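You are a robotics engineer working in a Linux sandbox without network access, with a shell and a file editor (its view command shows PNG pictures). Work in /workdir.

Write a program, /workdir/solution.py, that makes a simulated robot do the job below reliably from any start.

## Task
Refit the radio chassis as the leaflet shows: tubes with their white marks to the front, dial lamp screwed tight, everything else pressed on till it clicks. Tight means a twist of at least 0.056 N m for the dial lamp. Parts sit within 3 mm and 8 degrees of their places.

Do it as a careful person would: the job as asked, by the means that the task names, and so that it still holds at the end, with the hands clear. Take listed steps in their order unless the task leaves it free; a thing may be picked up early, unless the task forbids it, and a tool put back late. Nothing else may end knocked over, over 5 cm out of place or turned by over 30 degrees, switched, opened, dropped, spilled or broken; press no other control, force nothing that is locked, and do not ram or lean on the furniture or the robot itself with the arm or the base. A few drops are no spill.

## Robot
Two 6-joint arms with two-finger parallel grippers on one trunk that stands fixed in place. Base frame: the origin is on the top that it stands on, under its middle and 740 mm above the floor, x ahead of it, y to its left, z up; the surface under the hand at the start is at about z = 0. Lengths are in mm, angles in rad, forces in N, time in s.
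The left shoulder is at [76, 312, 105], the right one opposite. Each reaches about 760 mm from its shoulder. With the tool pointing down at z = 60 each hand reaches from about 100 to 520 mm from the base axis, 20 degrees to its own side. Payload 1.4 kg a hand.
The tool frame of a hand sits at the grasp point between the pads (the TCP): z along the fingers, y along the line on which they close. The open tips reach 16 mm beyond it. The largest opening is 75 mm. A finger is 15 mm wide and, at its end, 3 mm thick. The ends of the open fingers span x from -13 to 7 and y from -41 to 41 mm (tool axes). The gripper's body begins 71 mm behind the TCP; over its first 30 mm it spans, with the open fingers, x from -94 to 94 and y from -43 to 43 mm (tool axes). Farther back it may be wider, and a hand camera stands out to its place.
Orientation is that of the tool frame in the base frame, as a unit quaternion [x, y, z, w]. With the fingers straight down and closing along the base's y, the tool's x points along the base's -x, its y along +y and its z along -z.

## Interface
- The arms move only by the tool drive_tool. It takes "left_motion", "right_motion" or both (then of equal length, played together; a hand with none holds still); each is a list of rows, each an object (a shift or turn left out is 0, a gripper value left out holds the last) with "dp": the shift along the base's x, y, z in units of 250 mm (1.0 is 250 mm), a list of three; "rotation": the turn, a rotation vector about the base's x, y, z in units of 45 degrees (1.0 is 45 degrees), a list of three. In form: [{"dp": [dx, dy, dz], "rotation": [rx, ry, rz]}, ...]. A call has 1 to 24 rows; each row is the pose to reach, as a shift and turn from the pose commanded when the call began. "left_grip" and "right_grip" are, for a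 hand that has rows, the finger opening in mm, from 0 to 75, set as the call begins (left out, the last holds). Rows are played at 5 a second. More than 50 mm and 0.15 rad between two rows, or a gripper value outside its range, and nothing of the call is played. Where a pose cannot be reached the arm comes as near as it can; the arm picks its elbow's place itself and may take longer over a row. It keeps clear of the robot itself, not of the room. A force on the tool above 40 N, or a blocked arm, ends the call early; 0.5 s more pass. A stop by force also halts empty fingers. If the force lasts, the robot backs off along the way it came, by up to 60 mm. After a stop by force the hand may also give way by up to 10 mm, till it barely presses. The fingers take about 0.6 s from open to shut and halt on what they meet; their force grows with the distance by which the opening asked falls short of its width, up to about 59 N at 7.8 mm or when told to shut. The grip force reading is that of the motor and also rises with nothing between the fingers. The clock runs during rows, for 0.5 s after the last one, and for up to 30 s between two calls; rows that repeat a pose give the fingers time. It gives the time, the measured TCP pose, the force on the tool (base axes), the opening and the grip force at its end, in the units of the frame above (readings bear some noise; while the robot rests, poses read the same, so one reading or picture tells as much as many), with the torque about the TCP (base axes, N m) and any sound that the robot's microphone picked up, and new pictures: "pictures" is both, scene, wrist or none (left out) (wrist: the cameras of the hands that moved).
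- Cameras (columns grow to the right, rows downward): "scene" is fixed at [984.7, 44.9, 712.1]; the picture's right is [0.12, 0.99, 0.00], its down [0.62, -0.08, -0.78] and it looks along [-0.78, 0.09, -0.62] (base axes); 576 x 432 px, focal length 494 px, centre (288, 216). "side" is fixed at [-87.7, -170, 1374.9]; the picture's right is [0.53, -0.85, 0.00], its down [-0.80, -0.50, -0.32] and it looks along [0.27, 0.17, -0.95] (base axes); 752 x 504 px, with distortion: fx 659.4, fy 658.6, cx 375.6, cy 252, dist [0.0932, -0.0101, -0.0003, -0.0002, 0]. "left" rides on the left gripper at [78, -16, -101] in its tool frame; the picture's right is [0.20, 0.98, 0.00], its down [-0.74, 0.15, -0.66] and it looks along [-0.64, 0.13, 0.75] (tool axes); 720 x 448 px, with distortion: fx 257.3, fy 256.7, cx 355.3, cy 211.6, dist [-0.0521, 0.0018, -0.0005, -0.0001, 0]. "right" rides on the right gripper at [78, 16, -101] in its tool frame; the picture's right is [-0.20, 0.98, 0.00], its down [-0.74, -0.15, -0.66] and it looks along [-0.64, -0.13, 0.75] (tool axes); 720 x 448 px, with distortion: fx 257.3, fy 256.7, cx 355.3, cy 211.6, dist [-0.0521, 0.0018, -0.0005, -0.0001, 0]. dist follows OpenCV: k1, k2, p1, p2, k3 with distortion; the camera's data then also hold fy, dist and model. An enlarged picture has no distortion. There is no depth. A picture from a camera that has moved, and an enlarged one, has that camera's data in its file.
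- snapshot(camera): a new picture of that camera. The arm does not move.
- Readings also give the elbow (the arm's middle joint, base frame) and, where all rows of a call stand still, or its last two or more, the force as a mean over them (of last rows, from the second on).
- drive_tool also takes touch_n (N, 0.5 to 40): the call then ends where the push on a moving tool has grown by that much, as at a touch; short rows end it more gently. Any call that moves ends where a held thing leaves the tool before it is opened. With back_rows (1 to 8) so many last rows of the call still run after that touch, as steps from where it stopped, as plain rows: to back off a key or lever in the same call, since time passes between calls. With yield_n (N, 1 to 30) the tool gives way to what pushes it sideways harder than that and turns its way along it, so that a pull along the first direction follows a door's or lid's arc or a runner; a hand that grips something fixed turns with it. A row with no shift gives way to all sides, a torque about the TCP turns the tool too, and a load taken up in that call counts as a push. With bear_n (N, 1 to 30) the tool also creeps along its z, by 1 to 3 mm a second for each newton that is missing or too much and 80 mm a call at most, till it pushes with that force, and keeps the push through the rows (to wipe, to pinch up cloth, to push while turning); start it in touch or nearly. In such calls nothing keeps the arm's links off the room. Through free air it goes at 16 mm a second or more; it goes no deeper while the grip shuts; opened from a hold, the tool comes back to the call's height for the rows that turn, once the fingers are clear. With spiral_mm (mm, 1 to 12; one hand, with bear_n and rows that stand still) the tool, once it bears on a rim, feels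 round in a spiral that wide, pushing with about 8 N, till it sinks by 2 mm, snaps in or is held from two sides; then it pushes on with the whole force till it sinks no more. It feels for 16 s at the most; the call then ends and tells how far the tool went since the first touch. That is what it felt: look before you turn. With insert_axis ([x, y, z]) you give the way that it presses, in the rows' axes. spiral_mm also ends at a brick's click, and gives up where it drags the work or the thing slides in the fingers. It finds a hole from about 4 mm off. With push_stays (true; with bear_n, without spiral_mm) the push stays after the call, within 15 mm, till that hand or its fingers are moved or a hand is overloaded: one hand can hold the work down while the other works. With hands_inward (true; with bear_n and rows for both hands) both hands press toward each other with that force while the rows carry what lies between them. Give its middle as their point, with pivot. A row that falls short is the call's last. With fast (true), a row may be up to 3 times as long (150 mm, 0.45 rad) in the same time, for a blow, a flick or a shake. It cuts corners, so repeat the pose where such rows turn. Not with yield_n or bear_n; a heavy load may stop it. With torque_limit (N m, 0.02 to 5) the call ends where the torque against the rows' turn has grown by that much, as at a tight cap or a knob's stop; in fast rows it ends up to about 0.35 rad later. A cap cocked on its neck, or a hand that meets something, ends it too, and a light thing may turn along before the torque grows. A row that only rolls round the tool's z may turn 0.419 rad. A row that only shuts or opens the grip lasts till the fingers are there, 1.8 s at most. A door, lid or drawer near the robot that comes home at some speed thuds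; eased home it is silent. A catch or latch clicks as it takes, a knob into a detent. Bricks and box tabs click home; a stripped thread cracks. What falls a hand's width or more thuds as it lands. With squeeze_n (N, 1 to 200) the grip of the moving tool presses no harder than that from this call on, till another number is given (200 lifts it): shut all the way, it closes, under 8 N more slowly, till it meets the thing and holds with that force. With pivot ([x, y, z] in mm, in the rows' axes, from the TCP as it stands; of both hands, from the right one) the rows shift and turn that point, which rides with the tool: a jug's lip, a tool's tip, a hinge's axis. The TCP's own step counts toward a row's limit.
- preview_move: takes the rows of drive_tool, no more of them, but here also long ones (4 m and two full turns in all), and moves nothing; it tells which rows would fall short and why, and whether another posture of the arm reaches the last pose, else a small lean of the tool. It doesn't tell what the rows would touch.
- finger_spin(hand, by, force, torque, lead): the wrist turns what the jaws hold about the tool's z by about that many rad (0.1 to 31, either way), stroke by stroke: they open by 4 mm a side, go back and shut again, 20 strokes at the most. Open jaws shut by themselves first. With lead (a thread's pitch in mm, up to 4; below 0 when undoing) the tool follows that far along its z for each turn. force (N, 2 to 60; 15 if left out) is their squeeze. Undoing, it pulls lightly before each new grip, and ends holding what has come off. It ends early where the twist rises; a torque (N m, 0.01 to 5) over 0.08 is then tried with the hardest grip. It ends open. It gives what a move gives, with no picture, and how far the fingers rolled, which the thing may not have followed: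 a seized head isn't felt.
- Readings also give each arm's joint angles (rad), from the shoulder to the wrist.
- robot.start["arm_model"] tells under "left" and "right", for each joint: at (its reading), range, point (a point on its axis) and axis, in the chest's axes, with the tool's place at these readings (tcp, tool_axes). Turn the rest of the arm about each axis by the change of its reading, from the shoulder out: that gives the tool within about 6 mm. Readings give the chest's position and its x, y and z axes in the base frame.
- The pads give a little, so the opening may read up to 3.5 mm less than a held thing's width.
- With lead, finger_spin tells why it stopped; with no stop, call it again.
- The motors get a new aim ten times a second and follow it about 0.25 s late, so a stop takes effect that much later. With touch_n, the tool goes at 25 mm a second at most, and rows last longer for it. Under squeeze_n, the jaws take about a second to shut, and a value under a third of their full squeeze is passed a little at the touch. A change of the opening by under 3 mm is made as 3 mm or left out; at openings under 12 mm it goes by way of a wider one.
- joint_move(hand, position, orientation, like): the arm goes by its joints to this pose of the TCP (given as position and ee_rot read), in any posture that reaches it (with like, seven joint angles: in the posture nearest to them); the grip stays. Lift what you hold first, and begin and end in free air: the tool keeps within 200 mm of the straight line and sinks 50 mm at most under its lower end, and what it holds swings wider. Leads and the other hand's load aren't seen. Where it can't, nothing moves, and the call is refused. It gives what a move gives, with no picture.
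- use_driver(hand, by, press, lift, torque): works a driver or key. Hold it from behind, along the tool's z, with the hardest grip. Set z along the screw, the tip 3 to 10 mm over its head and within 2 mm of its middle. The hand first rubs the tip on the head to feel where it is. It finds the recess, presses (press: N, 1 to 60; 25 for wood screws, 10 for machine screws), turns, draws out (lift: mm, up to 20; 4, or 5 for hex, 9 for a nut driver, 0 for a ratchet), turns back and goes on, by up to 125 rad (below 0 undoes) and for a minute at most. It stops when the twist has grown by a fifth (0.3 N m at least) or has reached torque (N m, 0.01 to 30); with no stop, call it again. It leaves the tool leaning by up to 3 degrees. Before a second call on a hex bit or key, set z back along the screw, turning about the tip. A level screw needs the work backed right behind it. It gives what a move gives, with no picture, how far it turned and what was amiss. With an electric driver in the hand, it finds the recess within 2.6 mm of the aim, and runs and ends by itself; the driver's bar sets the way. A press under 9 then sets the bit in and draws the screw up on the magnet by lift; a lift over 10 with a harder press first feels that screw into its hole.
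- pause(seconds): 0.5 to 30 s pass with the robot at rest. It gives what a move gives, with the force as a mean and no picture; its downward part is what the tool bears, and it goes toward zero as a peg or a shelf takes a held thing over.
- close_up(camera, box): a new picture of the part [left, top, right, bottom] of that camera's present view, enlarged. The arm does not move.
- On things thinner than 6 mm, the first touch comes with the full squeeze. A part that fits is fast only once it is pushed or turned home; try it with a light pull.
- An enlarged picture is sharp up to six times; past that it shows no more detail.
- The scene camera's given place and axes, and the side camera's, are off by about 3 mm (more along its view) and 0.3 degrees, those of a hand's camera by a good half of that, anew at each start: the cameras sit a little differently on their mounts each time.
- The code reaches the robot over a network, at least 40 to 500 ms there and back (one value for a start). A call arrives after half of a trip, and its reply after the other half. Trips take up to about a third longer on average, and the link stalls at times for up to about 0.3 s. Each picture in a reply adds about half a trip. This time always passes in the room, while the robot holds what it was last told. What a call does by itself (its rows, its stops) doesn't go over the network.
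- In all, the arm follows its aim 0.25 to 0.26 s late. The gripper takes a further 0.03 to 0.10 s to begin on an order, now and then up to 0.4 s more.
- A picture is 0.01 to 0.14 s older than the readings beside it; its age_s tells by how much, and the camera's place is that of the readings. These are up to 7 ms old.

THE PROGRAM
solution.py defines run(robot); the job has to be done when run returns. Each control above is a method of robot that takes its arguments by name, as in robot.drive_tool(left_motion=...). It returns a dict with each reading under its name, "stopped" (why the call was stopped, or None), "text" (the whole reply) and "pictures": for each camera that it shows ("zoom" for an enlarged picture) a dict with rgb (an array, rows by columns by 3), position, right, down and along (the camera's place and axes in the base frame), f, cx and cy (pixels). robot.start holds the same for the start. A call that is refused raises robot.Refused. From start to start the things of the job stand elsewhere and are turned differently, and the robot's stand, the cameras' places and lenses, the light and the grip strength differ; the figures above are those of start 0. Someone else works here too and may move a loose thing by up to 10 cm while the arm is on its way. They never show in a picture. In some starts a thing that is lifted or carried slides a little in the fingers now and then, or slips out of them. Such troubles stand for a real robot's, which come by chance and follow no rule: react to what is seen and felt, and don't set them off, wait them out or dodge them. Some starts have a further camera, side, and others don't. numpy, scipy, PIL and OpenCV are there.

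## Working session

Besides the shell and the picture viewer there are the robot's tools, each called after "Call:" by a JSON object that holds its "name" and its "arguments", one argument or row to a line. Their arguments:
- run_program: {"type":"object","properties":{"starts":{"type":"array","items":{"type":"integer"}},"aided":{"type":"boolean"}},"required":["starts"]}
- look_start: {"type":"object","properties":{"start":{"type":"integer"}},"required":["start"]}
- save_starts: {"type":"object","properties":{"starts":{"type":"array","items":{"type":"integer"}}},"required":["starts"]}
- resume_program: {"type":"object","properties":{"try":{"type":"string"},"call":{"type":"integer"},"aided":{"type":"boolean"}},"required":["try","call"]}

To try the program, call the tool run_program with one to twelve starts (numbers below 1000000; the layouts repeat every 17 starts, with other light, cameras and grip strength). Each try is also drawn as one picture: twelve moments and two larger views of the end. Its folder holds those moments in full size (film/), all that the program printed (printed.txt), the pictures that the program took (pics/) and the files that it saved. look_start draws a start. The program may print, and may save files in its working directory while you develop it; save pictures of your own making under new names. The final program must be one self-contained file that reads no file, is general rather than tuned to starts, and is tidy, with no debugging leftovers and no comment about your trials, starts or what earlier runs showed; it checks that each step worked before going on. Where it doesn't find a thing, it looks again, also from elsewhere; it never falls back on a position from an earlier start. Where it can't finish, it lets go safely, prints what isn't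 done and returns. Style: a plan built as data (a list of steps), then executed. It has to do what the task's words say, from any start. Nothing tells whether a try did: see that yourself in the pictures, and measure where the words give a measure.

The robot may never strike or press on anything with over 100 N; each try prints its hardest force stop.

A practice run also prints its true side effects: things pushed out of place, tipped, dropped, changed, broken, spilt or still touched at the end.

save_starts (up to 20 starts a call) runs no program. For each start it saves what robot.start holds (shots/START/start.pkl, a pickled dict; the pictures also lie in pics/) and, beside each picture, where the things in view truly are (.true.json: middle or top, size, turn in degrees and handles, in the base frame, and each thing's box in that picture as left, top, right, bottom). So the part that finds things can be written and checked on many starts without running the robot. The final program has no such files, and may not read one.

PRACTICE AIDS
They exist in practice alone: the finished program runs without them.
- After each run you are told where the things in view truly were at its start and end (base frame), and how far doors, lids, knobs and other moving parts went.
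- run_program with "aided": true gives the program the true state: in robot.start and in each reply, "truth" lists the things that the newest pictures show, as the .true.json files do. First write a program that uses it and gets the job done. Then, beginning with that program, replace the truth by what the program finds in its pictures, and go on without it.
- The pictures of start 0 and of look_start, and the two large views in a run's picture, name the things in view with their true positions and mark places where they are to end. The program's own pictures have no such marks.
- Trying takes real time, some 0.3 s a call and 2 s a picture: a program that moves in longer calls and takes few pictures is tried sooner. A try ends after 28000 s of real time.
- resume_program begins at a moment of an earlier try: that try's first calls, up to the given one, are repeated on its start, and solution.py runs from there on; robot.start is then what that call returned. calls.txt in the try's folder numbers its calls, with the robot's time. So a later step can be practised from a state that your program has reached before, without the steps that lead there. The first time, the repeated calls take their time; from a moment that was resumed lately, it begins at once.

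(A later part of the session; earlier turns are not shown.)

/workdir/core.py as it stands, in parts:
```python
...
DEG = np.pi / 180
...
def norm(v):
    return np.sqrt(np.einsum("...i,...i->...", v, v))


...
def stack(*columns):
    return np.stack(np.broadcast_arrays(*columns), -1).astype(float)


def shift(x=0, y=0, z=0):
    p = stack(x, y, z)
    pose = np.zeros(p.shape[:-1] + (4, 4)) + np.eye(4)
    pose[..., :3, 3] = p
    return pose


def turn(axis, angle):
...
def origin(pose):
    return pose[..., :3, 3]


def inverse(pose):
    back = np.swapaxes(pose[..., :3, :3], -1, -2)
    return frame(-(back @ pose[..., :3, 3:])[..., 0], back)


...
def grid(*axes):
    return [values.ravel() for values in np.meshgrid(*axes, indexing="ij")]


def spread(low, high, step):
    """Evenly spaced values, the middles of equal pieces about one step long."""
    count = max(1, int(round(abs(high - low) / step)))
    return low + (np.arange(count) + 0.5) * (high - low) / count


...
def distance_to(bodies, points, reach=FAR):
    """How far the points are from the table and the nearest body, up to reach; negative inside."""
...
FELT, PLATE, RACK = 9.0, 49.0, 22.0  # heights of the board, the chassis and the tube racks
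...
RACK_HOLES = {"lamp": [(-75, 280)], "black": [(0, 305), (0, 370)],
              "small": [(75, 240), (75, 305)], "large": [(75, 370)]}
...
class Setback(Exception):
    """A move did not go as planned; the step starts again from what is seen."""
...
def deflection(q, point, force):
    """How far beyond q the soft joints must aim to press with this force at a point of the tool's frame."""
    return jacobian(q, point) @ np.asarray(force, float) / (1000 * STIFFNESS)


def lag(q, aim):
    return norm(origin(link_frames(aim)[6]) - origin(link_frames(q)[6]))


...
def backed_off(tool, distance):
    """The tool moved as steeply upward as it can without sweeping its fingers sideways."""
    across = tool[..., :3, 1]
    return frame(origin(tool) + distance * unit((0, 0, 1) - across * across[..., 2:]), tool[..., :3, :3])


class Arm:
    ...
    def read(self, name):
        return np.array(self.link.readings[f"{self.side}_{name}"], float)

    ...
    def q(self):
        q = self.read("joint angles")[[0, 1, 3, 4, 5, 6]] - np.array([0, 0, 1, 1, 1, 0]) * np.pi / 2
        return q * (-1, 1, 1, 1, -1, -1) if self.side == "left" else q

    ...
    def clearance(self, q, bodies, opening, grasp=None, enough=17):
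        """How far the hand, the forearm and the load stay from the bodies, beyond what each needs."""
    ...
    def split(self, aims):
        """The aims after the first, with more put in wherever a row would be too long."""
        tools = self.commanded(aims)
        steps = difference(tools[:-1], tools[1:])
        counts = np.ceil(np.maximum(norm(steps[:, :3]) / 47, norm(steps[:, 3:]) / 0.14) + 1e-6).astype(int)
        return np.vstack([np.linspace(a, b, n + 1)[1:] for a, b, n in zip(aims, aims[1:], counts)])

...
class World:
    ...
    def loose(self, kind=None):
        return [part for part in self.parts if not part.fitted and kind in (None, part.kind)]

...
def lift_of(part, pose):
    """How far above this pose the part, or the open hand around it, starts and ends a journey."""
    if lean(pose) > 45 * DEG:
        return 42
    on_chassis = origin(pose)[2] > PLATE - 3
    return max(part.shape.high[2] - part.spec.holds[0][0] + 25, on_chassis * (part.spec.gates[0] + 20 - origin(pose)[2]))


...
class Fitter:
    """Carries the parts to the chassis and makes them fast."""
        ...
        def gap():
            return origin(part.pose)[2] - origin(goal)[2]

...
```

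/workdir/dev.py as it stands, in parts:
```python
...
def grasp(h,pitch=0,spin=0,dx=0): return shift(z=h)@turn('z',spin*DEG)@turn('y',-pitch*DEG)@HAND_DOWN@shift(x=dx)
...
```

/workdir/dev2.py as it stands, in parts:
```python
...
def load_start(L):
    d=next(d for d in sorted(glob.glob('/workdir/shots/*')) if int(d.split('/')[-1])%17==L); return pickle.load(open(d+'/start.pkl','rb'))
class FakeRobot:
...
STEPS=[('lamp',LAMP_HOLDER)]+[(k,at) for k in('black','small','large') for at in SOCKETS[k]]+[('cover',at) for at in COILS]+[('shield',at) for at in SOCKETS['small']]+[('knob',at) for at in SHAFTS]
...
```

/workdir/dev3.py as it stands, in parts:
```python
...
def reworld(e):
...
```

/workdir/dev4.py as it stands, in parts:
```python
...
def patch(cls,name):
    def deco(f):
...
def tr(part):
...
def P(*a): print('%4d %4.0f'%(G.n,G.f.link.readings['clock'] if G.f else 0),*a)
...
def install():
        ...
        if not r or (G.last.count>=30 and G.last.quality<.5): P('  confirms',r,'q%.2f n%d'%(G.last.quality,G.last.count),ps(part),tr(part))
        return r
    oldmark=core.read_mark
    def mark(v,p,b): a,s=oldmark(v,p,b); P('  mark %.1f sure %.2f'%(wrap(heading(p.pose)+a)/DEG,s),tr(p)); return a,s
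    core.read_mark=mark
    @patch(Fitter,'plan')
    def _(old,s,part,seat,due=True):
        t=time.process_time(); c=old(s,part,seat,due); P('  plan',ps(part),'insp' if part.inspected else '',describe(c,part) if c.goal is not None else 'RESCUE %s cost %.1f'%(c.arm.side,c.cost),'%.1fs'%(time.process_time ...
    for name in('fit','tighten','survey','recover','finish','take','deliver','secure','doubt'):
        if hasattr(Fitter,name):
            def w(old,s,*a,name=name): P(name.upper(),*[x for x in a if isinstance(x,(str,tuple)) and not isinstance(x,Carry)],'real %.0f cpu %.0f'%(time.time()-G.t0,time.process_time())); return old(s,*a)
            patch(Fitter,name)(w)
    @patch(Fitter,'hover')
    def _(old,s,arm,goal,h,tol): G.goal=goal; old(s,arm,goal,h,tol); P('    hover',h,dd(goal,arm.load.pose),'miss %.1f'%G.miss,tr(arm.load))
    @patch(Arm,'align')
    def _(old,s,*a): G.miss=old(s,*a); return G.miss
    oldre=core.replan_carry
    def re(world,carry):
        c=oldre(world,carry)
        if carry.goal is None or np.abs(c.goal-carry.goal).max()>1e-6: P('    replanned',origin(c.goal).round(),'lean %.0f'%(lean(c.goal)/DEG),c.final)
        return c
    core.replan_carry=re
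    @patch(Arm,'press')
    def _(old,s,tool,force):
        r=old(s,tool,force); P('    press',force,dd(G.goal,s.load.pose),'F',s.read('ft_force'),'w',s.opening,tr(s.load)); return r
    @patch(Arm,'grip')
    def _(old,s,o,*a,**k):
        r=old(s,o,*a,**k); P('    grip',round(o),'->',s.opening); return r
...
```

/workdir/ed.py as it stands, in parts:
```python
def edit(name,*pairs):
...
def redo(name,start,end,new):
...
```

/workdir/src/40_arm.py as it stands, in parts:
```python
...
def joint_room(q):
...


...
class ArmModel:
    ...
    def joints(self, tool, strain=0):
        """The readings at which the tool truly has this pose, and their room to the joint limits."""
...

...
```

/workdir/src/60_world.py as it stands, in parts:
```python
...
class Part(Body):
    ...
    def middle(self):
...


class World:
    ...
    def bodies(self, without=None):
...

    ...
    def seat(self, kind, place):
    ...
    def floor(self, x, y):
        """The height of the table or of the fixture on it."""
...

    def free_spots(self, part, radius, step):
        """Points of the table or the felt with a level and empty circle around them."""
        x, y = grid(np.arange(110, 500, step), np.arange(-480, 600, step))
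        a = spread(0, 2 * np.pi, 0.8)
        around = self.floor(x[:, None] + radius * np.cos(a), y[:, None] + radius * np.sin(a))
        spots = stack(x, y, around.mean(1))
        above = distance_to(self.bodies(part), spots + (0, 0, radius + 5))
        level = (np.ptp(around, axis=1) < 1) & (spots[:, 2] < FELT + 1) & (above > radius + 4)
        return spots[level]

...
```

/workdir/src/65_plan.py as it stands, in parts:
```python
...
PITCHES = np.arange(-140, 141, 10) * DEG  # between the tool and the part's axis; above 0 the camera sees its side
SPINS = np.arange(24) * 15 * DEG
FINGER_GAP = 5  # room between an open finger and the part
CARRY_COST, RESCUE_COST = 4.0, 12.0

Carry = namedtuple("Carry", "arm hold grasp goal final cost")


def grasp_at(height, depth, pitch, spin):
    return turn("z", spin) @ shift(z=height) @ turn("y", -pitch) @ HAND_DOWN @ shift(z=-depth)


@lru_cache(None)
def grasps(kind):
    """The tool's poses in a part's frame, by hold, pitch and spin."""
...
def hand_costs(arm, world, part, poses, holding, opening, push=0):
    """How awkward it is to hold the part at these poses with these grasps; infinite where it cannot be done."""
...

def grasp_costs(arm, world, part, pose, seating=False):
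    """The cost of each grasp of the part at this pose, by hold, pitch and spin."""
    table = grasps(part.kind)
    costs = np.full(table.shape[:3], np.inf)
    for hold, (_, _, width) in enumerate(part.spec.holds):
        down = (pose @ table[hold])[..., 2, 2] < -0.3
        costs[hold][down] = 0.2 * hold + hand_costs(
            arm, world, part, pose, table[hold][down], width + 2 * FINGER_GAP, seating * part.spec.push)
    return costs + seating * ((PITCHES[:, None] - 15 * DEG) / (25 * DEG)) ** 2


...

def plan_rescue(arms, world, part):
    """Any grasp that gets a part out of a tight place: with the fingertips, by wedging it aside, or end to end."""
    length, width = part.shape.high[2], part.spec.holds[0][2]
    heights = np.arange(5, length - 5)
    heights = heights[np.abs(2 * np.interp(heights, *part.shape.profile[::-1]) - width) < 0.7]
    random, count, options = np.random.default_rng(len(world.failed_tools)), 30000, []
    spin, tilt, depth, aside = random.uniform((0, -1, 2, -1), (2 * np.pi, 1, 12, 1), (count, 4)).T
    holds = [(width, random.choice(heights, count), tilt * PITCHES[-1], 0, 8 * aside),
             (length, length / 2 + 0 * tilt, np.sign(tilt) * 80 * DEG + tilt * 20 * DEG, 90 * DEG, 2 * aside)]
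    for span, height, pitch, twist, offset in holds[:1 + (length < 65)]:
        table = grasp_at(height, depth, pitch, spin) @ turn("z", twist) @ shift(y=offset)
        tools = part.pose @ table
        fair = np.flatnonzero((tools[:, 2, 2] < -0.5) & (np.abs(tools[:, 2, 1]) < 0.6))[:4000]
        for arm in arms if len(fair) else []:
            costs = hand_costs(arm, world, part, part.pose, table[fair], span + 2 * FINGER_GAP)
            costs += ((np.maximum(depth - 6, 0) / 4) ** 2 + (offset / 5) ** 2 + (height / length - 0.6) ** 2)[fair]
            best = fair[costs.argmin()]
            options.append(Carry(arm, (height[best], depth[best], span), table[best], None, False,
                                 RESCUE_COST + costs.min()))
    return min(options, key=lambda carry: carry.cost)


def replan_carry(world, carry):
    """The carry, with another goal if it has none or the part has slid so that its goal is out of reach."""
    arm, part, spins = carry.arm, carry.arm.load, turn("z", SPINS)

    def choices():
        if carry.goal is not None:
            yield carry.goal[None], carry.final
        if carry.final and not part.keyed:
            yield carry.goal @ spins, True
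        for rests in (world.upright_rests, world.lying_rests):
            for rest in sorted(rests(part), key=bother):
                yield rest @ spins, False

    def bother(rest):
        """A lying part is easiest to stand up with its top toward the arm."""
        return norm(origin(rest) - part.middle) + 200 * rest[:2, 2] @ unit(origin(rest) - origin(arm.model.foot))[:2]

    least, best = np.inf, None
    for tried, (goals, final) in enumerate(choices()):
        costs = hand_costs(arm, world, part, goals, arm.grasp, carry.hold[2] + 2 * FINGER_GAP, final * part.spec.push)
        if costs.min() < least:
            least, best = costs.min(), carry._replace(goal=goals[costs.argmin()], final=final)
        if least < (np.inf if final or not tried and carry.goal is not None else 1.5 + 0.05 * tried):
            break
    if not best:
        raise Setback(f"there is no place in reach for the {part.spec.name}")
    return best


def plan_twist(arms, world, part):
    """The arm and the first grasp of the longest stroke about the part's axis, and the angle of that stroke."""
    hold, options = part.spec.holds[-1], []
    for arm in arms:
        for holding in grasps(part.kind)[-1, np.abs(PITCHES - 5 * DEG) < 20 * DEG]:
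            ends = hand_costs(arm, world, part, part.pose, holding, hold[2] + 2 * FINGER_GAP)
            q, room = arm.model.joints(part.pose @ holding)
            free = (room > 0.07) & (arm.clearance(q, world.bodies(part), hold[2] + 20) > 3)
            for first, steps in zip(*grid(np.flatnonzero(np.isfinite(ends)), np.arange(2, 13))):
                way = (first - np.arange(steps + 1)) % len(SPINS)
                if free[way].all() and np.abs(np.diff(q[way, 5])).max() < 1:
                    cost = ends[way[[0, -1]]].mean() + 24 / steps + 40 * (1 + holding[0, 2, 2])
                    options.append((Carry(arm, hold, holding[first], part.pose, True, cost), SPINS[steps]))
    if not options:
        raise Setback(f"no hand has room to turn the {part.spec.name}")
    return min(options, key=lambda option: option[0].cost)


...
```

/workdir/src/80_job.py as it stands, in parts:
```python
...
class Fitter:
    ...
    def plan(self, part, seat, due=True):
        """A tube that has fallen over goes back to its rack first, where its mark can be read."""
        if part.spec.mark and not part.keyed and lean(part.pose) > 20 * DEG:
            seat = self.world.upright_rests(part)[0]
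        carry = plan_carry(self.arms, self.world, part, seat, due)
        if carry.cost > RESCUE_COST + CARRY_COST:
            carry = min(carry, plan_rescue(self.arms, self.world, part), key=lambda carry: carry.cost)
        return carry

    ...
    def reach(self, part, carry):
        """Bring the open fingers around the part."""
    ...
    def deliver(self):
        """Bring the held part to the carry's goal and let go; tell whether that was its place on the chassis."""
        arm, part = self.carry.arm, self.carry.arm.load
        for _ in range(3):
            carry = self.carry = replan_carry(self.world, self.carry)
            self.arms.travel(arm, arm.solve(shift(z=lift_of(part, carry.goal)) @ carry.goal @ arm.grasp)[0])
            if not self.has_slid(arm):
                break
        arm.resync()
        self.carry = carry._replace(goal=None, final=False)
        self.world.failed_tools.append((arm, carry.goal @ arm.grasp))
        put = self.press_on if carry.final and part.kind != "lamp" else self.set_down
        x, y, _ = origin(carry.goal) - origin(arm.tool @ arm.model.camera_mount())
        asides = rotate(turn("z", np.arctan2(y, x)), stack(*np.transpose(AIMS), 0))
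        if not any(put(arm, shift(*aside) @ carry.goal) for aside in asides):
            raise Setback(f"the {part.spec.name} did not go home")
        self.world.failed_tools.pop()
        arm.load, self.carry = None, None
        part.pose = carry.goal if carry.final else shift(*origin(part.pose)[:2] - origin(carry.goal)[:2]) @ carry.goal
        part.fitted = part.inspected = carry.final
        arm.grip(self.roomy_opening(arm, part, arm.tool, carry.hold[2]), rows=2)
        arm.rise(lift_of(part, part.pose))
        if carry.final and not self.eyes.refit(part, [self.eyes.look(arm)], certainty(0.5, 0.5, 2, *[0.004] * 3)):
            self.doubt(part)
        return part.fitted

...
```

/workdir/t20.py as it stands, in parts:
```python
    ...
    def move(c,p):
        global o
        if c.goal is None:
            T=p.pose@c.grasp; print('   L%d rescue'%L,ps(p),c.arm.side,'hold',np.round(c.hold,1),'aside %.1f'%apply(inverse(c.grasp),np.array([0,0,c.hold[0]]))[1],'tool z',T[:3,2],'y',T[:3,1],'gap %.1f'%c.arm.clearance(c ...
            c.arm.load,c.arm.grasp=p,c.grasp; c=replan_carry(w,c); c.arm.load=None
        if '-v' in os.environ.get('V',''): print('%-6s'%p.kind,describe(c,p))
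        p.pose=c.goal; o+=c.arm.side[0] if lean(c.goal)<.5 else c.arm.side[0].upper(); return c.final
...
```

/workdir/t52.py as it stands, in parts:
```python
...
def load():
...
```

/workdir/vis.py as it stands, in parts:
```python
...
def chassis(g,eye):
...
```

View /workdir/v/top.png

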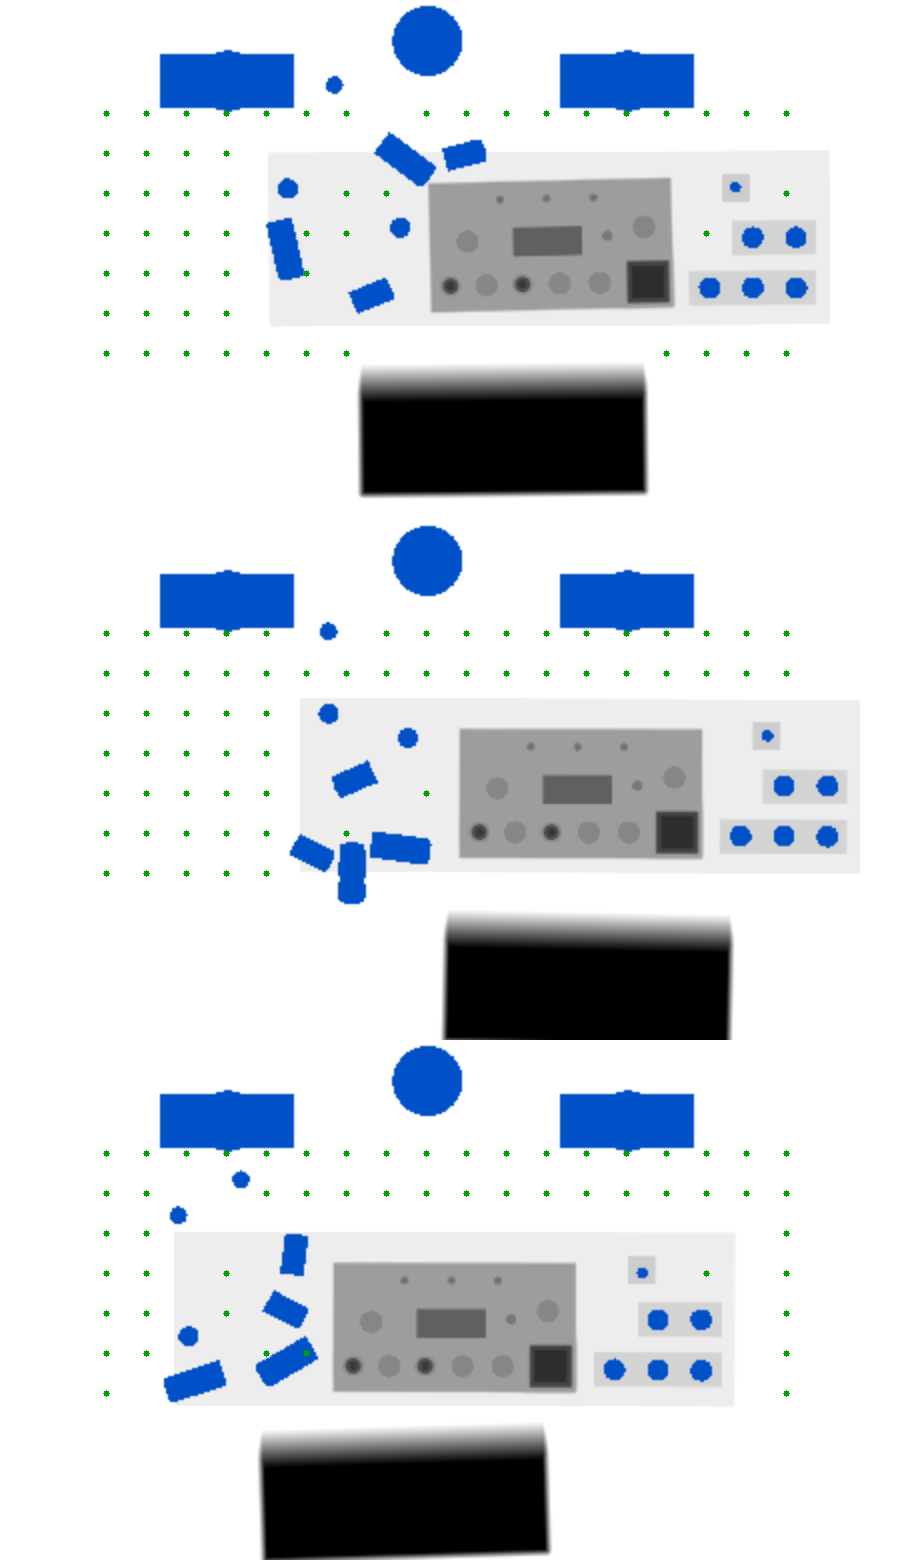

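```bash
cd /workdir && cp -r src src_ctx7a && python3 - <<'E'
from ed import *
redo('60_world.py','    def free_spots(',None,'''    def free_spots(self, part, radius, apart):
        """Points of the table or the felt with a level and empty circle around them, the nearest first."""
        x, y = grid(np.arange(130, 500, 20), np.arange(-500, 600, 20))
        a = spread(0, 2 * np.pi, 0.8)
        around = self.floor(x[:, None] + radius * np.cos(a), y[:, None] + radius * np.sin(a))
        spots = stack(x, y, around.mean(1))
        free = distance_to(self.bodies(part), spots + (0, 0, radius + 5)) > radius + 4
        free &= (np.ptp(around, axis=1) < 1) & (spots[:, 2] < FELT + 1) & (np.hypot(x - 60, np.abs(y) - 300) > 170)
        chosen = np.zeros((0, 3))
        for spot in sorted(spots[free], key=lambda spot: norm(spot - (300, 0.7 * part.middle[1], 0))):
            if (norm(chosen - spot) > apart).all():
                chosen = np.vstack([chosen, spot])
        return chosen

    def upright_rests(self, part):
        if part.kind in RACK_HOLES:
            holes = [self.board.pose @ shift(*at, 12) for at in RACK_HOLES[part.kind]]
            others = [other for other in self.parts if other is not part]
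            return [hole for hole in holes if distance_to(others, origin(hole) + (0, 0, 25)) > 15]
        return list(shift(*self.free_spots(part, 30, 50).T))

    def lying_rests(self, part):
        radius, length = part.shape.high[[0, 2]]
        return [shift(*spot + (0, 0, radius)) @ turn("z", yaw) @ turn("y", 90 * DEG) @ shift(z=-length / 2)
                for spot in self.free_spots(part, min(length / 2 + 15, 52), 75)[:12]
                for yaw in spread(0, 2 * np.pi, 45 * DEG)]
''')
edit('65_plan.py','"arm hold grasp goal final cost")','"arm hold grasp seat goal final cost")',
'''options.append(Carry(arm, (height[best], depth[best], span), table[best], None, False,''','''options.append(Carry(arm, (height[best], depth[best], span), table[best], seat, None, False,''',
"def plan_rescue(arms, world, part):","def plan_rescue(arms, world, part, seat):",
"    return min(options, key=lambda carry: carry.cost)\n\n\ndef replan","    return min(options, key=lambda carry: carry.cost, default=NO_CARRY)\n\n\ndef replan",
"Carry(arm, hold, holding[first], part.pose, True, cost)","Carry(arm, hold, holding[first], part.pose, part.pose, True, cost)",
"\n\n\ndef grasp_at(","\nNO_CARRY = Carry(*[None] * 6, np.inf)\n\n\ndef grasp_at(")
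redo('65_plan.py','def grasp_costs(','def plan_rescue(','''def grasp_costs(arms, world, part, pose, seating=False):
    """The cost of each grasp at this pose: by the part's turn about its own axis, arm, hold, pitch and spin."""
    table = grasps(part.kind)
    costs = np.full((len(arms), *table.shape[:3]), np.inf, np.float32)
    for arm, arm_costs in zip(arms, costs):
        for hold, (_, _, width) in enumerate(part.spec.holds):
            down = (pose @ table[hold])[..., 2, 2] < -0.3
            arm_costs[hold][down] = 0.2 * hold + hand_costs(
                arm, world, part, pose, table[hold][down], width + 2 * FINGER_GAP, seating * part.spec.push)
    costs += seating * ((PITCHES[:, None] - 15 * DEG) / (25 * DEG)) ** 2
    return np.stack([np.roll(costs, -k, -1) for k in range(len(SPINS))])


def stations(arms, world, part, seat, due):
    """Where the part may be brought: its seat if it is due, then places to take it anew, ever more carries away."""
    table = grasp_costs(arms, world, part, seat, True)[:1 if part.keyed else None]
    if due:
        yield Station(seat @ turn("z", SPINS[:len(table)]), origin(seat)[2] > RACK, table, 0, CARRY_COST + 2)
    onward = table.min(0)
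    for carries, rests in enumerate([world.upright_rests, world.lying_rests, world.upright_rests], 1):
        before, rests = onward, rests(part)
        detours = [(norm(origin(rest) - part.middle) + norm(origin(rest) - origin(seat))) / 1000 for rest in rests]
        for tried, i in enumerate(np.argsort(detours), 1):
            table = grasp_costs(arms, world, part, rests[i])
            ahead = (table + before).min((1, 2, 3, 4)) + CARRY_COST + detours[i]
            table += ahead.reshape(-1, 1, 1, 1, 1)
            onward = np.minimum(onward, table.min(0))
            fair = CARRY_COST * carries + (1 + 0.1 * tried if tried < len(rests) else CARRY_COST + 2)
            yield Station(rests[i] @ turn("z", SPINS), False, table, ahead, fair)


def plan_carry(arms, world, part, seat, due):
    """The next carry on the part's way to its seat."""
    picking, best = grasp_costs(arms, world, part, part.pose)[0], NO_CARRY
    for station in stations(arms, world, part, seat, due) if np.isfinite(picking).any() else []:
        costs = picking + station.costs
        spin, arm, *grasp = np.unravel_index(costs.argmin(), costs.shape)
        if costs.min() < best.cost:
            best = Carry(arms[arm], part.spec.holds[grasp[0]], grasps(part.kind)[tuple(grasp)], seat,
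                         station.poses[spin], station.final, costs.min())
        if best.cost < station.fair:
            break
    return best


''')
redo('65_plan.py','def replan_carry(','def plan_twist(','''def replan_carry(arms, world, carry):
    """The carry, with another goal if it has none or the part has slid so that its goal is out of reach."""
    def costs(goals, final):
        return hand_costs(arm, world, part, goals, arm.grasp, carry.hold[2] + 2 * FINGER_GAP, final * part.spec.push)

    arm, part, best = carry.arm, carry.arm.load, NO_CARRY
    if carry.goal is not None and np.isfinite(costs(carry.goal[None], carry.final)).all():
        return carry
    for station in stations(arms, world, part, carry.seat, carry.final):
        total = costs(station.poses, station.final) + np.minimum(station.ahead, 2 * RESCUE_COST)
        if total.min() < best.cost:
            best = carry._replace(goal=station.poses[total.argmin()], final=station.final, cost=total.min())
        if best.cost < station.fair:
            break
    if best is NO_CARRY:
        raise Setback(f"there is no place in reach for the {part.spec.name}")
    return best


''')
edit('65_plan.py',"NO_CARRY = Carry(*[None] * 6, np.inf)\n",'''NO_CARRY = Carry(*[None] * 6, np.inf)

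# poses: a place, by the part's turn about its own axis; ahead: the cost of the carries that follow from there.
# costs: that and the cost of each grasp there; fair: a total cost at which no later station is worth trying.
Station = namedtuple("Station", "poses final costs ahead fair")
''')
edit('80_job.py',"plan_rescue(self.arms, self.world, part)","plan_rescue(self.arms, self.world, part, seat)","replan_carry(self.world, self.carry)","replan_carry(self.arms, self.world, self.carry)")
s=open('dev4.py').read().replace("def re(world,carry):\n        c=oldre(world,carry)","def re(arms,world,carry):\n        c=oldre(arms,world,carry)").replace("'RESCUE %s cost %.1f'%(c.arm.side,c.cost)","'RESCUE %s cost %.1f'%(c.arm and c.arm.side,c.cost)").replace("'recover','finish',","'recover','withdraw','put_away',")
s=s.replace("    @patch(Arm,'grip')","    @patch(Fitter,'stroke')\n    def _(old,s,part,*a):\n        r=old(s,part,*a); P('    stroke %.3f'%r,tr(part)); return r\n    @patch(Arm,'grip')"); open('dev4.py','w').write(s)
s=open('t20.py').read().replace("replan_carry(w,c)","replan_carry(arms,w,c)"); open('t20.py','w').write(s)
E
python3 build.py; (timeout 560 python3 t20.py 16 15 4 0 1 2 3 5 6 > a.txt 2>&1 & timeout 560 python3 t20.py 12 13 7 8 9 10 11 14 > b.txt 2>&1; wait); cat a.txt b.txt
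```

```text
   L16 rescue cover@[ 260. -200.   27.] lean 89 right hold [31.   5.1 62. ] aside -0.2 tool z [ 0. -0. -1.] y [-1.   0.1 -0. ] gap 7.1 cost 12.0
   L16 rescue cover@[170.  20.  18.] lean 90 left hold [31.   6.6 62. ] aside 0.3 tool z [-0.  -0.1 -1. ] y [ 0.9  0.4 -0. ] gap 7.3 cost 12.1
   L16 rescue cover@[170. -60.  18.] lean 90 left hold [31.   6.6 62. ] aside 0.3 tool z [ 0.  -0.1 -1. ] y [ 0.4  0.9 -0. ] gap 7.3 cost 12.1
   L16 rescue cover@[ 170. -120.   18.] lean 90 left hold [31.   6.6 62. ] aside 0.3 tool z [ 0.  -0.1 -1. ] y [ 0.4  0.9 -0. ] gap 7.3 cost 12.1
   L16 rescue cover@[170. -80.  18.] lean 90 left hold [31.   6.6 62. ] aside 0.3 tool z [ 0.  -0.1 -1. ] y [ 0.4  0.9 -0. ] gap 7.3 cost 12.1
L16 la 0.6l tw 2.3l180 bl 0.1l bl 2.7l sm 1.6l sm 0.3l la 0.1l co 12.0*R*L*L*L*L co 9.8Rlr sh 6.2rr sh 11.2rl kn 1.3r kn 1.0r kn 6.4r t98
L15 (sh 10.1R) la 0.6l tw 2.1l180 bl 0.1l bl 0.1l sm 0.1l sm 0.2l la 0.5l co 5.5rl co 9.9Rrl sh 5.1rl sh 10.3Rrl kn 1.0l kn 1.2l kn 1.2l t13
L4  (co 6.7r) (sh 9.7R) la 0.6l tw 2.1l180 bl 0.1l bl 0.1l sm 0.1l sm 0.1l la 0.1l co 0.1l co 10.0Rlr sh 4.7r sh 5.4rl kn 1.0l kn 1.3r kn 1.3r t10
   L0 rescue lamp@[267. 407.  17.] lean 81 left hold [20.5 10.7 41. ] aside -1.9 tool z [ 0.  0. -1.] y [-0.2  1.  -0. ] gap 3.1 cost 14.3
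   L0 rescue cover@[507.  65.  15.] lean 89 left hold [55.   9.8 35. ] aside 0.9 tool z [ 0.2 -0.1 -1. ] y [1.  0.1 0.2] gap 2.3 cost 14.0
L0  (sh 5.5r) la 14.3*Ll tw 2.1l180 bl 0.1l bl 0.1l sm 0.1l sm 0.1l la 0.1l co 10.8Rrl co 14.0*Llr sh 0.7l sh 5.6rl kn 1.8r kn 1.2r kn 8.2Rr t22
L1  la 0.6l tw 2.1l180 bl 0.1l bl 0.1l sm 0.1l sm 0.2l la 0.1l co 9.6Rrl co 10.6Lr sh 6.6rl sh 10.7Rrl kn 1.8l kn 1.6r kn 1.0r t15
L2  (co 4.7l) la 0.6l tw 2.1l180 bl 0.1l bl 0.1l sm 0.1l sm 0.2l la 0.1l co 0.1l co 11.8Rr sh 8.6Rr sh 10.4Rrl kn 1.3l kn 1.4r kn 1.2r t17
L3  la 0.6l tw 2.1l180 bl 0.1l bl 0.1l sm 0.1l sm 0.2l la 0.1l co 5.5rl co 5.1r sh 4.5r sh 10.6rl kn 0.6l kn 1.3r kn 0.8r t10
L5  la 0.6l tw 2.2l180 bl 0.1l bl 2.0l sm 1.1l sm 0.1l la 0.1l co 6.1rr co 3.3r sh 5.6rr sh 7.5rl kn 0.6r kn 0.9r kn 0.9r t5
L6  (co 11.3R) la 0.6l tw 2.2l180 bl 0.1l bl 0.8l sm 0.5l sm 0.1l la 0.1l co 6.0rl co 5.3lr sh 5.3r sh 9.7rl kn 1.2r kn 1.1r kn 0.9r t9
L12 (co 6.3l) la 0.6l tw 2.1l180 bl 0.1l bl 0.1l sm 0.1l sm 0.1l la 0.1l co 0.1l co 9.4Rrl sh 6.2ll sh 9.7Rrl kn 0.9l kn 1.8l kn 1.2r t13
L13 (co 10.2R) (sh 6.3r) (sh 5.4r) la 0.6l tw 2.2l180 bl 0.1l bl 2.4l sm 1.5l sm 0.1l la 0.1l co 5.4r co 8.0Rr sh 0.2r sh 5.6l kn 1.4r kn 1.5r kn 1.4r t9
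L7  (co 6.3r) la 0.6l tw 2.2l180 bl 0.1l bl 2.3l sm 1.4l sm 0.1l la 0.1l co 1.4r co 5.5rr sh 5.0rr sh 12.0Rrl kn 1.2r kn 1.0r kn 1.1r t10
   L8 rescue shield@[ 605. -403.   20.] lean 90 right hold [49.   8.5 39.5] aside -1.3 tool z [ 0.4 -0.5 -0.8] y [0.9 0.4 0.2] gap 5.6 cost 12.8
L8  la 0.6l tw 3.1l180 bl 0.1l bl 6.8lr sm 7.7lr sm 3.1l la 0.9l co 8.8Rr co 10.5Rr sh 6.1r sh 12.8*Rrr kn 0.5r kn 1.0r kn 1.1r t16
L9  (sh 10.1L) la 0.6l tw 2.1l180 bl 0.1l bl 0.2l sm 0.1l sm 0.1l la 0.1l co 5.3rl co 8.5Rr sh 4.0r sh 6.1ll kn 1.4l kn 1.0r kn 0.9r t10
   L10 rescue lamp@[301. 446.  18.] lean 76 left hold [20.5 11.9 41. ] aside -0.7 tool z [ 0.1 -0.1 -1. ] y [-0.1  1.  -0.1] gap 1.4 cost 16.5
L10 (co 10.2R) (sh 6.0r) la 16.5*Ll tw 2.1l180 bl 0.1l bl 0.1l sm 0.1l sm 0.3l la 0.1l co 5.8rl co 7.1rr sh 1.0l sh 5.5rl kn 0.5l kn 1.8r kn 2.0r t11
   L11 rescue lamp@[301. 369.  17.] lean 79 left hold [29.  11.7 17. ] aside 7.6 tool z [ 0.   0.2 -1. ] y [0.9 0.4 0.1] gap 0.2 cost 20.9
L11 (co 5.3r) (sh 10.4R) la 20.9*Ll tw 2.1l180 bl 0.1l bl 0.6l sm 0.1l sm 0.1l la 0.1l co 0.2l co 5.1rr sh 3.7r sh 10.2ll kn 1.9l kn 1.3r kn 1.8r t11
L14 (sh 8.6r) la 0.6l tw 2.1l180 bl 0.1l bl 0.1l sm 0.1l sm 0.2l la 0.1l co 9.9Rrl co 10.2Rrl sh 0.4l sh 6.0ll kn 0.7l kn 0.9l kn 1.3r t13
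```

```bash
cd /workdir && grep -n "plan cover" runs/018_start33/log.txt | cut -c1-220 | head -8; cat > t66.py <<'E'
from dev4 import *
from dev2 import STEPS
for L in map(int,sys.argv[1:]):
    f=Fitter(FakeRobot(load_start(L))); w=f.world=reworld(pickle.load(open('worlds/%d.pkl'%L,'rb'))); arms=f.arms; o='L%-2d'%L
    for kind,at in STEPS:
        seat=w.seat(kind,at); p=w.loose(kind)[0]; T=grasp_costs(arms,w,p,seat,True)[0]
        o+=' %s %.1f/%d'%(kind[:2],T.min(),np.isfinite(T).sum())
        if L==16 and kind=='cover':
            for idx in np.argsort(T.ravel())[:6]: i=np.unravel_index(idx,T.shape); print(i[0],i[1],round(PITCHES[i[2]]/DEG),round(SPINS[i[3]]/DEG),T[i])
        p.pose=seat; p.fitted=True
    print(o,origin(w.chassis.pose)[:2],origin(w.leaflet.pose)[:2])
E
python3 t66.py 16 0 1 2 3 4 5 6 7 8 9 10 11 12 13 14 15
```

```text
279: 302  794   plan cover@[ 344. -211.   27.] lean 90  right h42 pitch  100 -> rest [ 167. -149.   18.] lean 90 cost 13.3  q [ 20.  10.  24. -42.  -9. -41.] | [ 67.  -9.  46. -44.  -9. -44.] 3.9s
280: 302  794   plan cover@[ 260. -200.   27.] lean 89  left  h42 pitch   50 -> rest [ 290. -180.    9.] lean 0 cost 7.8  q [-84.  50. -22. -39. -36. 107.] | [-61.  27.   8. -85.  12.   8.] 1.5s
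284: 307  812   plan cover@[ 344. -211.   27.] lean 90  right h50 pitch  110 -> rest [ 167. -149.   18.] lean 90 cost 13.6  q [ 17.   5.  30. -50. -16. -43.] | [ 62. -15.  50. -48. -18. -48.] 4.2s
285: 307  812   plan cover@[ 259. -200.   27.] lean 89 insp left  h42 pitch   50 -> rest [ 290. -180.    9.] lean 0 cost 7.9  q [-84.  50. -22. -39. -36. 107.] | [-61.  27.   8. -85.  12.   8.] 1.4s
308: 335  874   plan cover@[ 344. -211.   27.] lean 90  right h50 pitch  110 -> rest [ 167. -149.   18.] lean 90 cost 13.4  q [ 17.   5.  30. -50. -16. -43.] | [ 62. -15.  50. -48. -18. -48.] 4.1s
309: 335  874   plan cover@[ 287. -177.   40.] lean 0  left  h42 pitch   30 -> SEAT [428.  -4.  49.] lean 0 cost 2.7  q [-64.  40. -23. -48.  -0.  -4.] | [-42.  32. -19. -36. -18. -38.] 0.1s
313: 341  898   plan cover@[ 344. -211.   27.] lean 90  right h42 pitch  100 -> rest [ 167. -104.   18.] lean 90 cost 12.9  q [ 20.  11.  24. -42.  -9. -41.] | [ 71.   0.  37. -45.  -9. -41.] 3.7s
314: 341  898   plan cover@[ 287. -177.   40.] lean 0 insp left  h42 pitch   30 -> SEAT [428.  -4.  49.] lean 0 cost 2.8  q [-64.  40. -23. -48.  -0.  -4.] | [-43.  32. -19. -36. -19. -39.] 0.1s
0 0 -140 0 inf
0 0 -140 15 inf
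0 0 -140 30 inf
0 0 -140 45 inf
0 0 -140 60 inf
0 0 -140 75 inf
1 0 20 0 0.07043327
1 0 20 60 0.07106831
1 0 20 45 0.07875465
1 0 20 15 0.0852992
1 0 20 345 0.19628546
1 0 20 30 0.2117038
L16 la 0.1/281 bl 0.0/234 bl 0.1/89 sm 0.1/160 sm 0.1/55 la 0.1/61 co inf/0 co 0.1/49 sh 0.3/57 sh 3.7/2 kn 0.0/370 kn 0.0/396 kn 0.0/376 [369.6  40.4] [517.1 -37.8]
L0  la 0.1/287 bl 0.0/259 bl 0.1/147 sm 0.1/218 sm 0.1/110 la 0.1/101 co 0.1/35 co 0.3/39 sh 0.6/55 sh 0.4/34 kn 0.0/317 kn 0.0/362 kn 0.0/383 [329. 128.] [521.1  13. ]
L1  la 0.1/272 bl 0.0/248 bl 0.1/101 sm 0.1/193 sm 0.1/85 la 0.1/77 co 0.1/26 co 1.3/15 sh 1.1/29 sh 0.7/20 kn 0.0/308 kn 0.0/344 kn 0.0/378 [359. 128.] [512.1  88.6]
L2  la 0.1/261 bl 0.0/239 bl 0.1/92 sm 0.1/179 sm 0.1/74 la 0.1/70 co 0.1/26 co 1.9/5 sh 1.0/28 sh 1.0/15 kn 0.0/296 kn 0.0/323 kn 0.0/363 [370.7 139.7] [525.8 162.4]
L3  la 0.1/270 bl 0.0/243 bl 0.1/112 sm 0.1/200 sm 0.1/90 la 0.1/78 co 0.1/26 co 0.7/21 sh 0.8/43 sh 0.6/23 kn 0.0/312 kn 0.0/343 kn 0.0/379 [352. 130.] [528.1 172.4]
L4  la 0.1/294 bl 0.0/263 bl 0.1/208 sm 0.1/259 sm 0.1/122 la 0.1/100 co 0.1/47 co 0.1/80 sh 0.3/95 sh 0.3/36 kn 0.0/282 kn 0.0/340 kn 0.0/366 [301. 131.] [478.  179.7]
L5  la 0.1/288 bl 0.0/237 bl 0.1/122 sm 0.1/194 sm 0.1/79 la 0.1/65 co 1.0/17 co 0.1/83 sh 0.2/67 sh 2.1/6 kn 0.0/365 kn 0.0/415 kn 0.0/390 [351.   33.3] [522.4   2.2]
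L6  la 0.1/281 bl 0.0/243 bl 0.3/96 sm 0.1/176 sm 0.1/70 la 0.1/84 co 0.7/12 co 0.2/36 sh 0.5/39 sh 1.2/13 kn 0.0/333 kn 0.0/358 kn 0.0/390 [364.  84.] [519.  104.7]
L7  la 0.1/300 bl 0.0/237 bl 0.1/118 sm 0.1/183 sm 0.1/75 la 0.1/64 co 1.4/12 co 0.1/71 sh 0.2/71 sh 2.2/5 kn 0.0/374 kn 0.0/416 kn 0.0/389 [355.1  32.1] [524.5 -23.1]
L8  la 0.1/329 bl 0.0/262 bl 0.0/157 sm 0.0/204 sm 0.1/73 la 0.8/56 co 0.1/41 co 0.1/97 sh 0.1/74 sh 2.1/7 kn 0.0/453 kn 0.0/388 kn 0.0/292 [352. -70.] [512.1 -26.4]
L9  la 0.1/279 bl 0.0/255 bl 0.1/125 sm 0.1/208 sm 0.1/86 la 0.1/84 co 0.1/23 co 0.1/41 sh 0.5/50 sh 0.7/20 kn 0.0/327 kn 0.0/358 kn 0.0/394 [350. 102.] [508.1 188. ]
L10 la 0.1/258 bl 0.0/249 bl 0.1/99 sm 0.1/198 sm 0.1/90 la 0.1/79 co 0.1/29 co 2.0/7 sh 0.6/36 sh 0.7/21 kn 0.0/297 kn 0.0/324 kn 0.0/363 [357. 150.] [515.   91.3]
L11 la 0.1/276 bl 0.0/253 bl 0.5/101 sm 0.1/196 sm 0.1/78 la 0.1/79 co 0.2/21 co 0.2/37 sh 0.6/38 sh 1.0/17 kn 0.0/329 kn 0.0/355 kn 0.0/385 [361. 100.] [517.1 147. ]
L12 la 0.1/282 bl 0.0/254 bl 0.0/182 sm 0.1/228 sm 0.1/135 la 0.1/95 co 0.1/55 co 0.1/50 sh 0.1/63 sh 0.3/36 kn 0.0/221 kn 0.0/285 kn 0.0/331 [306.2 185.1] [482.8 112.2]
L13 la 0.1/305 bl 0.0/237 bl 0.1/111 sm 0.1/190 sm 0.1/75 la 0.1/64 co 1.4/12 co 0.1/65 sh 0.2/64 sh 2.2/6 kn 0.0/376 kn 0.0/417 kn 0.0/386 [355.   31.5] [533.5  18.7]
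L14 la 0.1/259 bl 0.0/243 bl 0.1/112 sm 0.1/183 sm 0.1/92 la 0.1/86 co 0.1/38 co 0.8/13 sh 0.3/37 sh 0.7/21 kn 0.0/284 kn 0.0/311 kn 0.0/342 [356.9 176.5] [520.3 226.3]
L15 la 0.1/255 bl 0.0/234 bl 0.1/139 sm 0.1/173 sm 0.1/108 la 0.1/81 co 0.1/49 co 0.1/39 sh 0.1/61 sh 0.7/22 kn 0.0/266 kn 0.0/288 kn 0.0/295 [349.  229.7] [526.4 242.2]
```

```bash
cd /workdir && cat > t67.py <<'E'
from dev4 import *
from dev2 import STEPS
L=16
f=Fitter(FakeRobot(load_start(L))); w=f.world=reworld(pickle.load(open('worlds/%d.pkl'%L,'rb'))); arms=f.arms
for n,(kind,at) in enumerate(STEPS):
    seat=w.seat(kind,at); p=w.loose(kind)[0]
    if n in(6,9):
      out=[]
      for arm in arms:
        for h,hold in enumerate(p.spec.holds):
            G_=grasps(kind)[h].reshape(-1,4,4); tools=seat@G_; lift=lift_of(p,seat)
            (q,q2),room=arm.model.joints(np.array([tools,backed_off(tools,lift)]))
            pr=q+deflection(q,origin(inverse(G_)),(0,0,-p.spec.push)); lg=lag(q,pr); gap=arm.clearance(q,w.bodies(p),hold[2]+10,enough=8)
            for i in np.flatnonzero((gap>-2)&(room.min(0)>-.1)&(tools[:,2,2]<-.3)): out.append((lg[i],'%s h%d pitch %d spin %d room %.2f %.2f pr %.2f lag %.0f gap %.1f'%(arm.side,h,round(PITCHES[i//24]/DEG),i%24*15,room[0,i],room[1,i],joint_room(pr[i]),lg[i],gap[i]),(q[i]/DEG).round()))
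      print(kind,len(out))
      for o in sorted(out,key=lambda o:o[0])[:22]: print(*o[1:])
    p.pose=seat; p.fitted=True
E
python3 t67.py; grep -n -A32 "TAKE" runs/018_start33/log.txt | grep -E "press|hover" | sed -n 1,1p; awk '/FIT cover/{c++} c==1' runs/018_start33/log.txt | grep -E "press|hover|heard" | cut -c1-170
```

```text
cover 78
right h0 pitch 30 spin 345 room 0.38 -0.06 pr 0.33 lag 104 gap 2.4 [ 44.  35. -24. -28.  25.  55.]
right h1 pitch 30 spin 90 room 0.37 -0.09 pr 0.32 lag 105 gap 8.0 [ 34.  34. -25. -28. -25. -52.]
right h0 pitch 30 spin 90 room 0.41 -0.01 pr 0.36 lag 106 gap 8.0 [ 34.  34. -23. -30. -25. -52.]
right h0 pitch 40 spin 105 room 0.37 -0.05 pr 0.30 lag 106 gap 8.0 [ 30.  37. -25. -25. -39. -71.]
right h0 pitch -10 spin 165 room -0.01 -0.07 pr -0.01 lag 107 gap 1.2 [  47.   35.  -24.  -17.    9. -119.]
right h0 pitch -10 spin 270 room -0.07 -0.07 pr -0.07 lag 109 gap 5.9 [ 31.  34. -22. -18.  -9. 122.]
right h1 pitch -20 spin 285 room 0.25 -0.09 pr 0.18 lag 111 gap 3.0 [ 27.  38. -26. -17. -20. 103.]
right h1 pitch 30 spin 0 room 0.48 0.09 pr 0.42 lag 113 gap 8.0 [ 43.  30. -19. -35.  20.  39.]
left h1 pitch 30 spin 0 room 0.44 0.03 pr 0.40 lag 113 gap 8.0 [-44.  32. -21. -35. -20. -39.]
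right h0 pitch 30 spin 0 room 0.51 0.15 pr 0.46 lag 114 gap 6.4 [ 43.  30. -17. -38.  20.  39.]
left h0 pitch 30 spin 0 room 0.48 0.10 pr 0.44 lag 114 gap 6.4 [-43.  32. -19. -37. -20. -39.]
right h1 pitch 30 spin 75 room 0.50 0.12 pr 0.44 lag 115 gap 8.0 [ 35.  30. -17. -37. -19. -36.]
right h1 pitch 50 spin 105 room 0.45 0.09 pr 0.37 lag 115 gap 7.0 [ 26.  34. -20. -29. -49. -72.]
right h0 pitch 30 spin 75 room 0.53 0.18 pr 0.48 lag 115 gap 2.2 [ 35.  30. -16. -39. -19. -36.]
left h1 pitch 30 spin 285 room 0.47 0.08 pr 0.43 lag 116 gap 5.5 [-36.  31. -19. -37.  19.  35.]
right h0 pitch 50 spin 105 room 0.49 0.16 pr 0.40 lag 116 gap -0.7 [ 27.  35. -18. -31. -49. -72.]
left h0 pitch 30 spin 285 room 0.50 0.14 pr 0.47 lag 117 gap 0.9 [-36.  31. -17. -39.  18.  35.]
right h1 pitch 40 spin 345 room 0.53 0.18 pr 0.44 lag 118 gap 5.3 [ 47.  30. -15. -36.  35.  56.]
left h1 pitch 40 spin 15 room 0.50 0.13 pr 0.42 lag 118 gap 8.0 [-48.  31. -18. -35. -35. -56.]
right h0 pitch 40 spin 345 room 0.57 0.24 pr 0.48 lag 119 gap 1.1 [ 47.  30. -14. -39.  35.  55.]
right h1 pitch -30 spin 150 room 0.30 -0.01 pr 0.25 lag 119 gap -1.9 [ 54.  39. -23. -19.  30. -97.]
left h0 pitch 40 spin 15 room 0.53 0.19 pr 0.46 lag 119 gap 7.0 [-48.  31. -16. -38. -35. -56.]
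shield 75
left h0 pitch 30 spin 285 room 0.59 0.00 pr 0.44 lag 105 gap 6.0 [-30.  24. -11. -36.  21.  41.]
left h1 pitch 40 spin 270 room 0.53 -0.06 pr 0.38 lag 107 gap 8.0 [-25.  24. -12. -32.  36.  59.]
left h1 pitch 30 spin 0 room 0.59 -0.07 pr 0.42 lag 108 gap 7.0 [-38.  22. -12. -36. -18. -34.]
left h1 pitch 50 spin 30 room 0.49 -0.00 pr 0.38 lag 109 gap 7.4 [-47.  26. -12. -30. -48. -70.]
left h0 pitch 30 spin 0 room 0.66 0.08 pr 0.49 lag 109 gap 2.1 [-38.  22.  -8. -40. -18. -34.]
left h0 pitch 50 spin 30 room 0.55 0.10 pr 0.44 lag 110 gap 5.5 [-47.  26.  -8. -34. -48. -70.]
left h1 pitch 30 spin 300 room 0.64 0.01 pr 0.46 lag 112 gap 8.0 [-31.  21.  -9. -39.  14.  26.]
left h0 pitch 30 spin 300 room 0.70 0.15 pr 0.52 lag 113 gap 2.4 [-31.  21.  -6. -43.  14.  26.]
left h1 pitch -30 spin 210 room 0.28 -0.09 pr 0.28 lag 114 gap 8.0 [-50.  28. -11. -23. -30. 102.]
left h1 pitch 30 spin 345 room 0.67 0.06 pr 0.49 lag 115 gap 4.3 [-36.  20.  -8. -41. -10. -18.]
left h1 pitch 40 spin 15 room 0.65 0.11 pr 0.47 lag 115 gap 6.9 [-42.  21.  -7. -39. -33. -50.]
left h0 pitch -30 spin 210 room 0.28 -0.00 pr 0.28 lag 115 gap -1.5 [-50.  28.  -8. -27. -30. 102.]
left h0 pitch 30 spin 345 room 0.73 0.19 pr 0.55 lag 116 gap -1.8 [-36.  20.  -4. -45. -10. -18.]
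left h0 pitch 40 spin 15 room 0.71 0.23 pr 0.53 lag 116 gap 4.7 [-42.  21.  -4. -43. -33. -50.]
left h1 pitch 30 spin 315 room 0.69 0.10 pr 0.50 lag 117 gap 2.3 [-33.  19.  -7. -43.   6.  11.]
left h1 pitch -20 spin 195 room -0.06 -0.06 pr -0.06 lag 117 gap 6.8 [-45.  22.  -7. -26. -17. 121.]
left h1 pitch 60 spin 30 room 0.51 0.17 pr 0.50 lag 118 gap 7.3 [-50.  25.  -5. -37. -59. -71.]
left h0 pitch 60 spin 30 room 0.51 0.25 pr 0.56 lag 118 gap 2.0 [-50.  25.  -2. -40. -59. -70.]
left h0 pitch -20 spin 195 room -0.06 -0.06 pr -0.06 lag 118 gap 5.5 [-45.  22.  -3. -30. -17. 122.]
left h0 pitch 30 spin 315 room 0.74 0.22 pr 0.57 lag 118 gap -1.2 [-33.  19.  -3. -46.   6.  11.]
left h1 pitch -30 spin 90 room 0.12 0.06 pr 0.12 lag 122 gap -1.5 [ -19.   23.   -3.  -31.   28. -111.]
left h1 pitch -40 spin 210 room 0.32 0.05 pr 0.32 lag 122 gap 5.2 [-53.  28.  -5. -29. -40. 100.]
47-  53  137     hover 67.25 [ 0.6  0.3 16. ] [-0.3 -0.   0.4] miss 0.6 T[-1.  1.  0.] z93 tilt 0 yaw -90.0
```

```bash
cd /workdir && cat > t68.py <<'E'
from dev4 import *
import glob,re
def Q(st,side):
    q=np.array(st[side+'_joint angles'])[[0,1,3,4,5,6]]-np.array([0,0,1,1,1,0])*np.pi/2
    return q*(-1,1,1,1,-1,-1) if side=='left' else q
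res={}
for run in sorted(glob.glob('runs/01[68]*')+glob.glob('runs/02[1-9]*')):
    try: T=open(run+'/log.txt').read().split('\n')
    except Exception: continue
    kind=None; last=0
    for i,l in enumerate(T):
        m=re.search(r' FIT (\w+)',l)
        if m: kind=m.group(1)
        m=re.search(r' press (\d+) ',l)
        if m: last=int(m.group(1))
        if 'hover' in l: last=0
        if 'snap' in l:
            nxt=re.search(r' press (\d+) ',T[i+1]); res.setdefault(kind,[]).append(int(nxt.group(1)) if nxt else -(last+6))
for k,v in res.items(): print(k,sorted(v,key=abs))
E
python3 t68.py; awk '/ FIT cover/{c++} c==1' runs/018_start33/log.txt | grep -E "press|hover|snap" | cut -c1-170 | head -12;  awk '/ FIT shield/{c++} c==2' runs/018_start33/log.txt | grep -E "press|hover|snap" | cut -c1-170 | head -12
```

```text
None [-6, -6, -6, -6, -6, -6, -6, -6, -6, -6, -6, -6, -6, -6, -6, -6, -6, -6, -6, -6, -6, 12, 12, 12, 12, 12, 12, 12, 12, 12, 12, 12, 12, 12, 12, 12, 12, 18, 18, 18, 18, 18, 18, 18, 18, 18, 18, 18, 18, 18, 18, 18, 18, 18, 18, 18, 18, 18, 18, 18, 18, 18, 18, 18, 18, 18, 18, 18, 18, 18, 18, 18, 18, 18, 18, 18, 18, 18, 18, 18, 18, 18, 18, 18, -18, 18, -18, 18, 18, 18, 18, 18, 18, 18, -18, 18, 18, 18, 24, 24, 24, 24, 24, 24, 24, 24, 24, 24, 24]
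```

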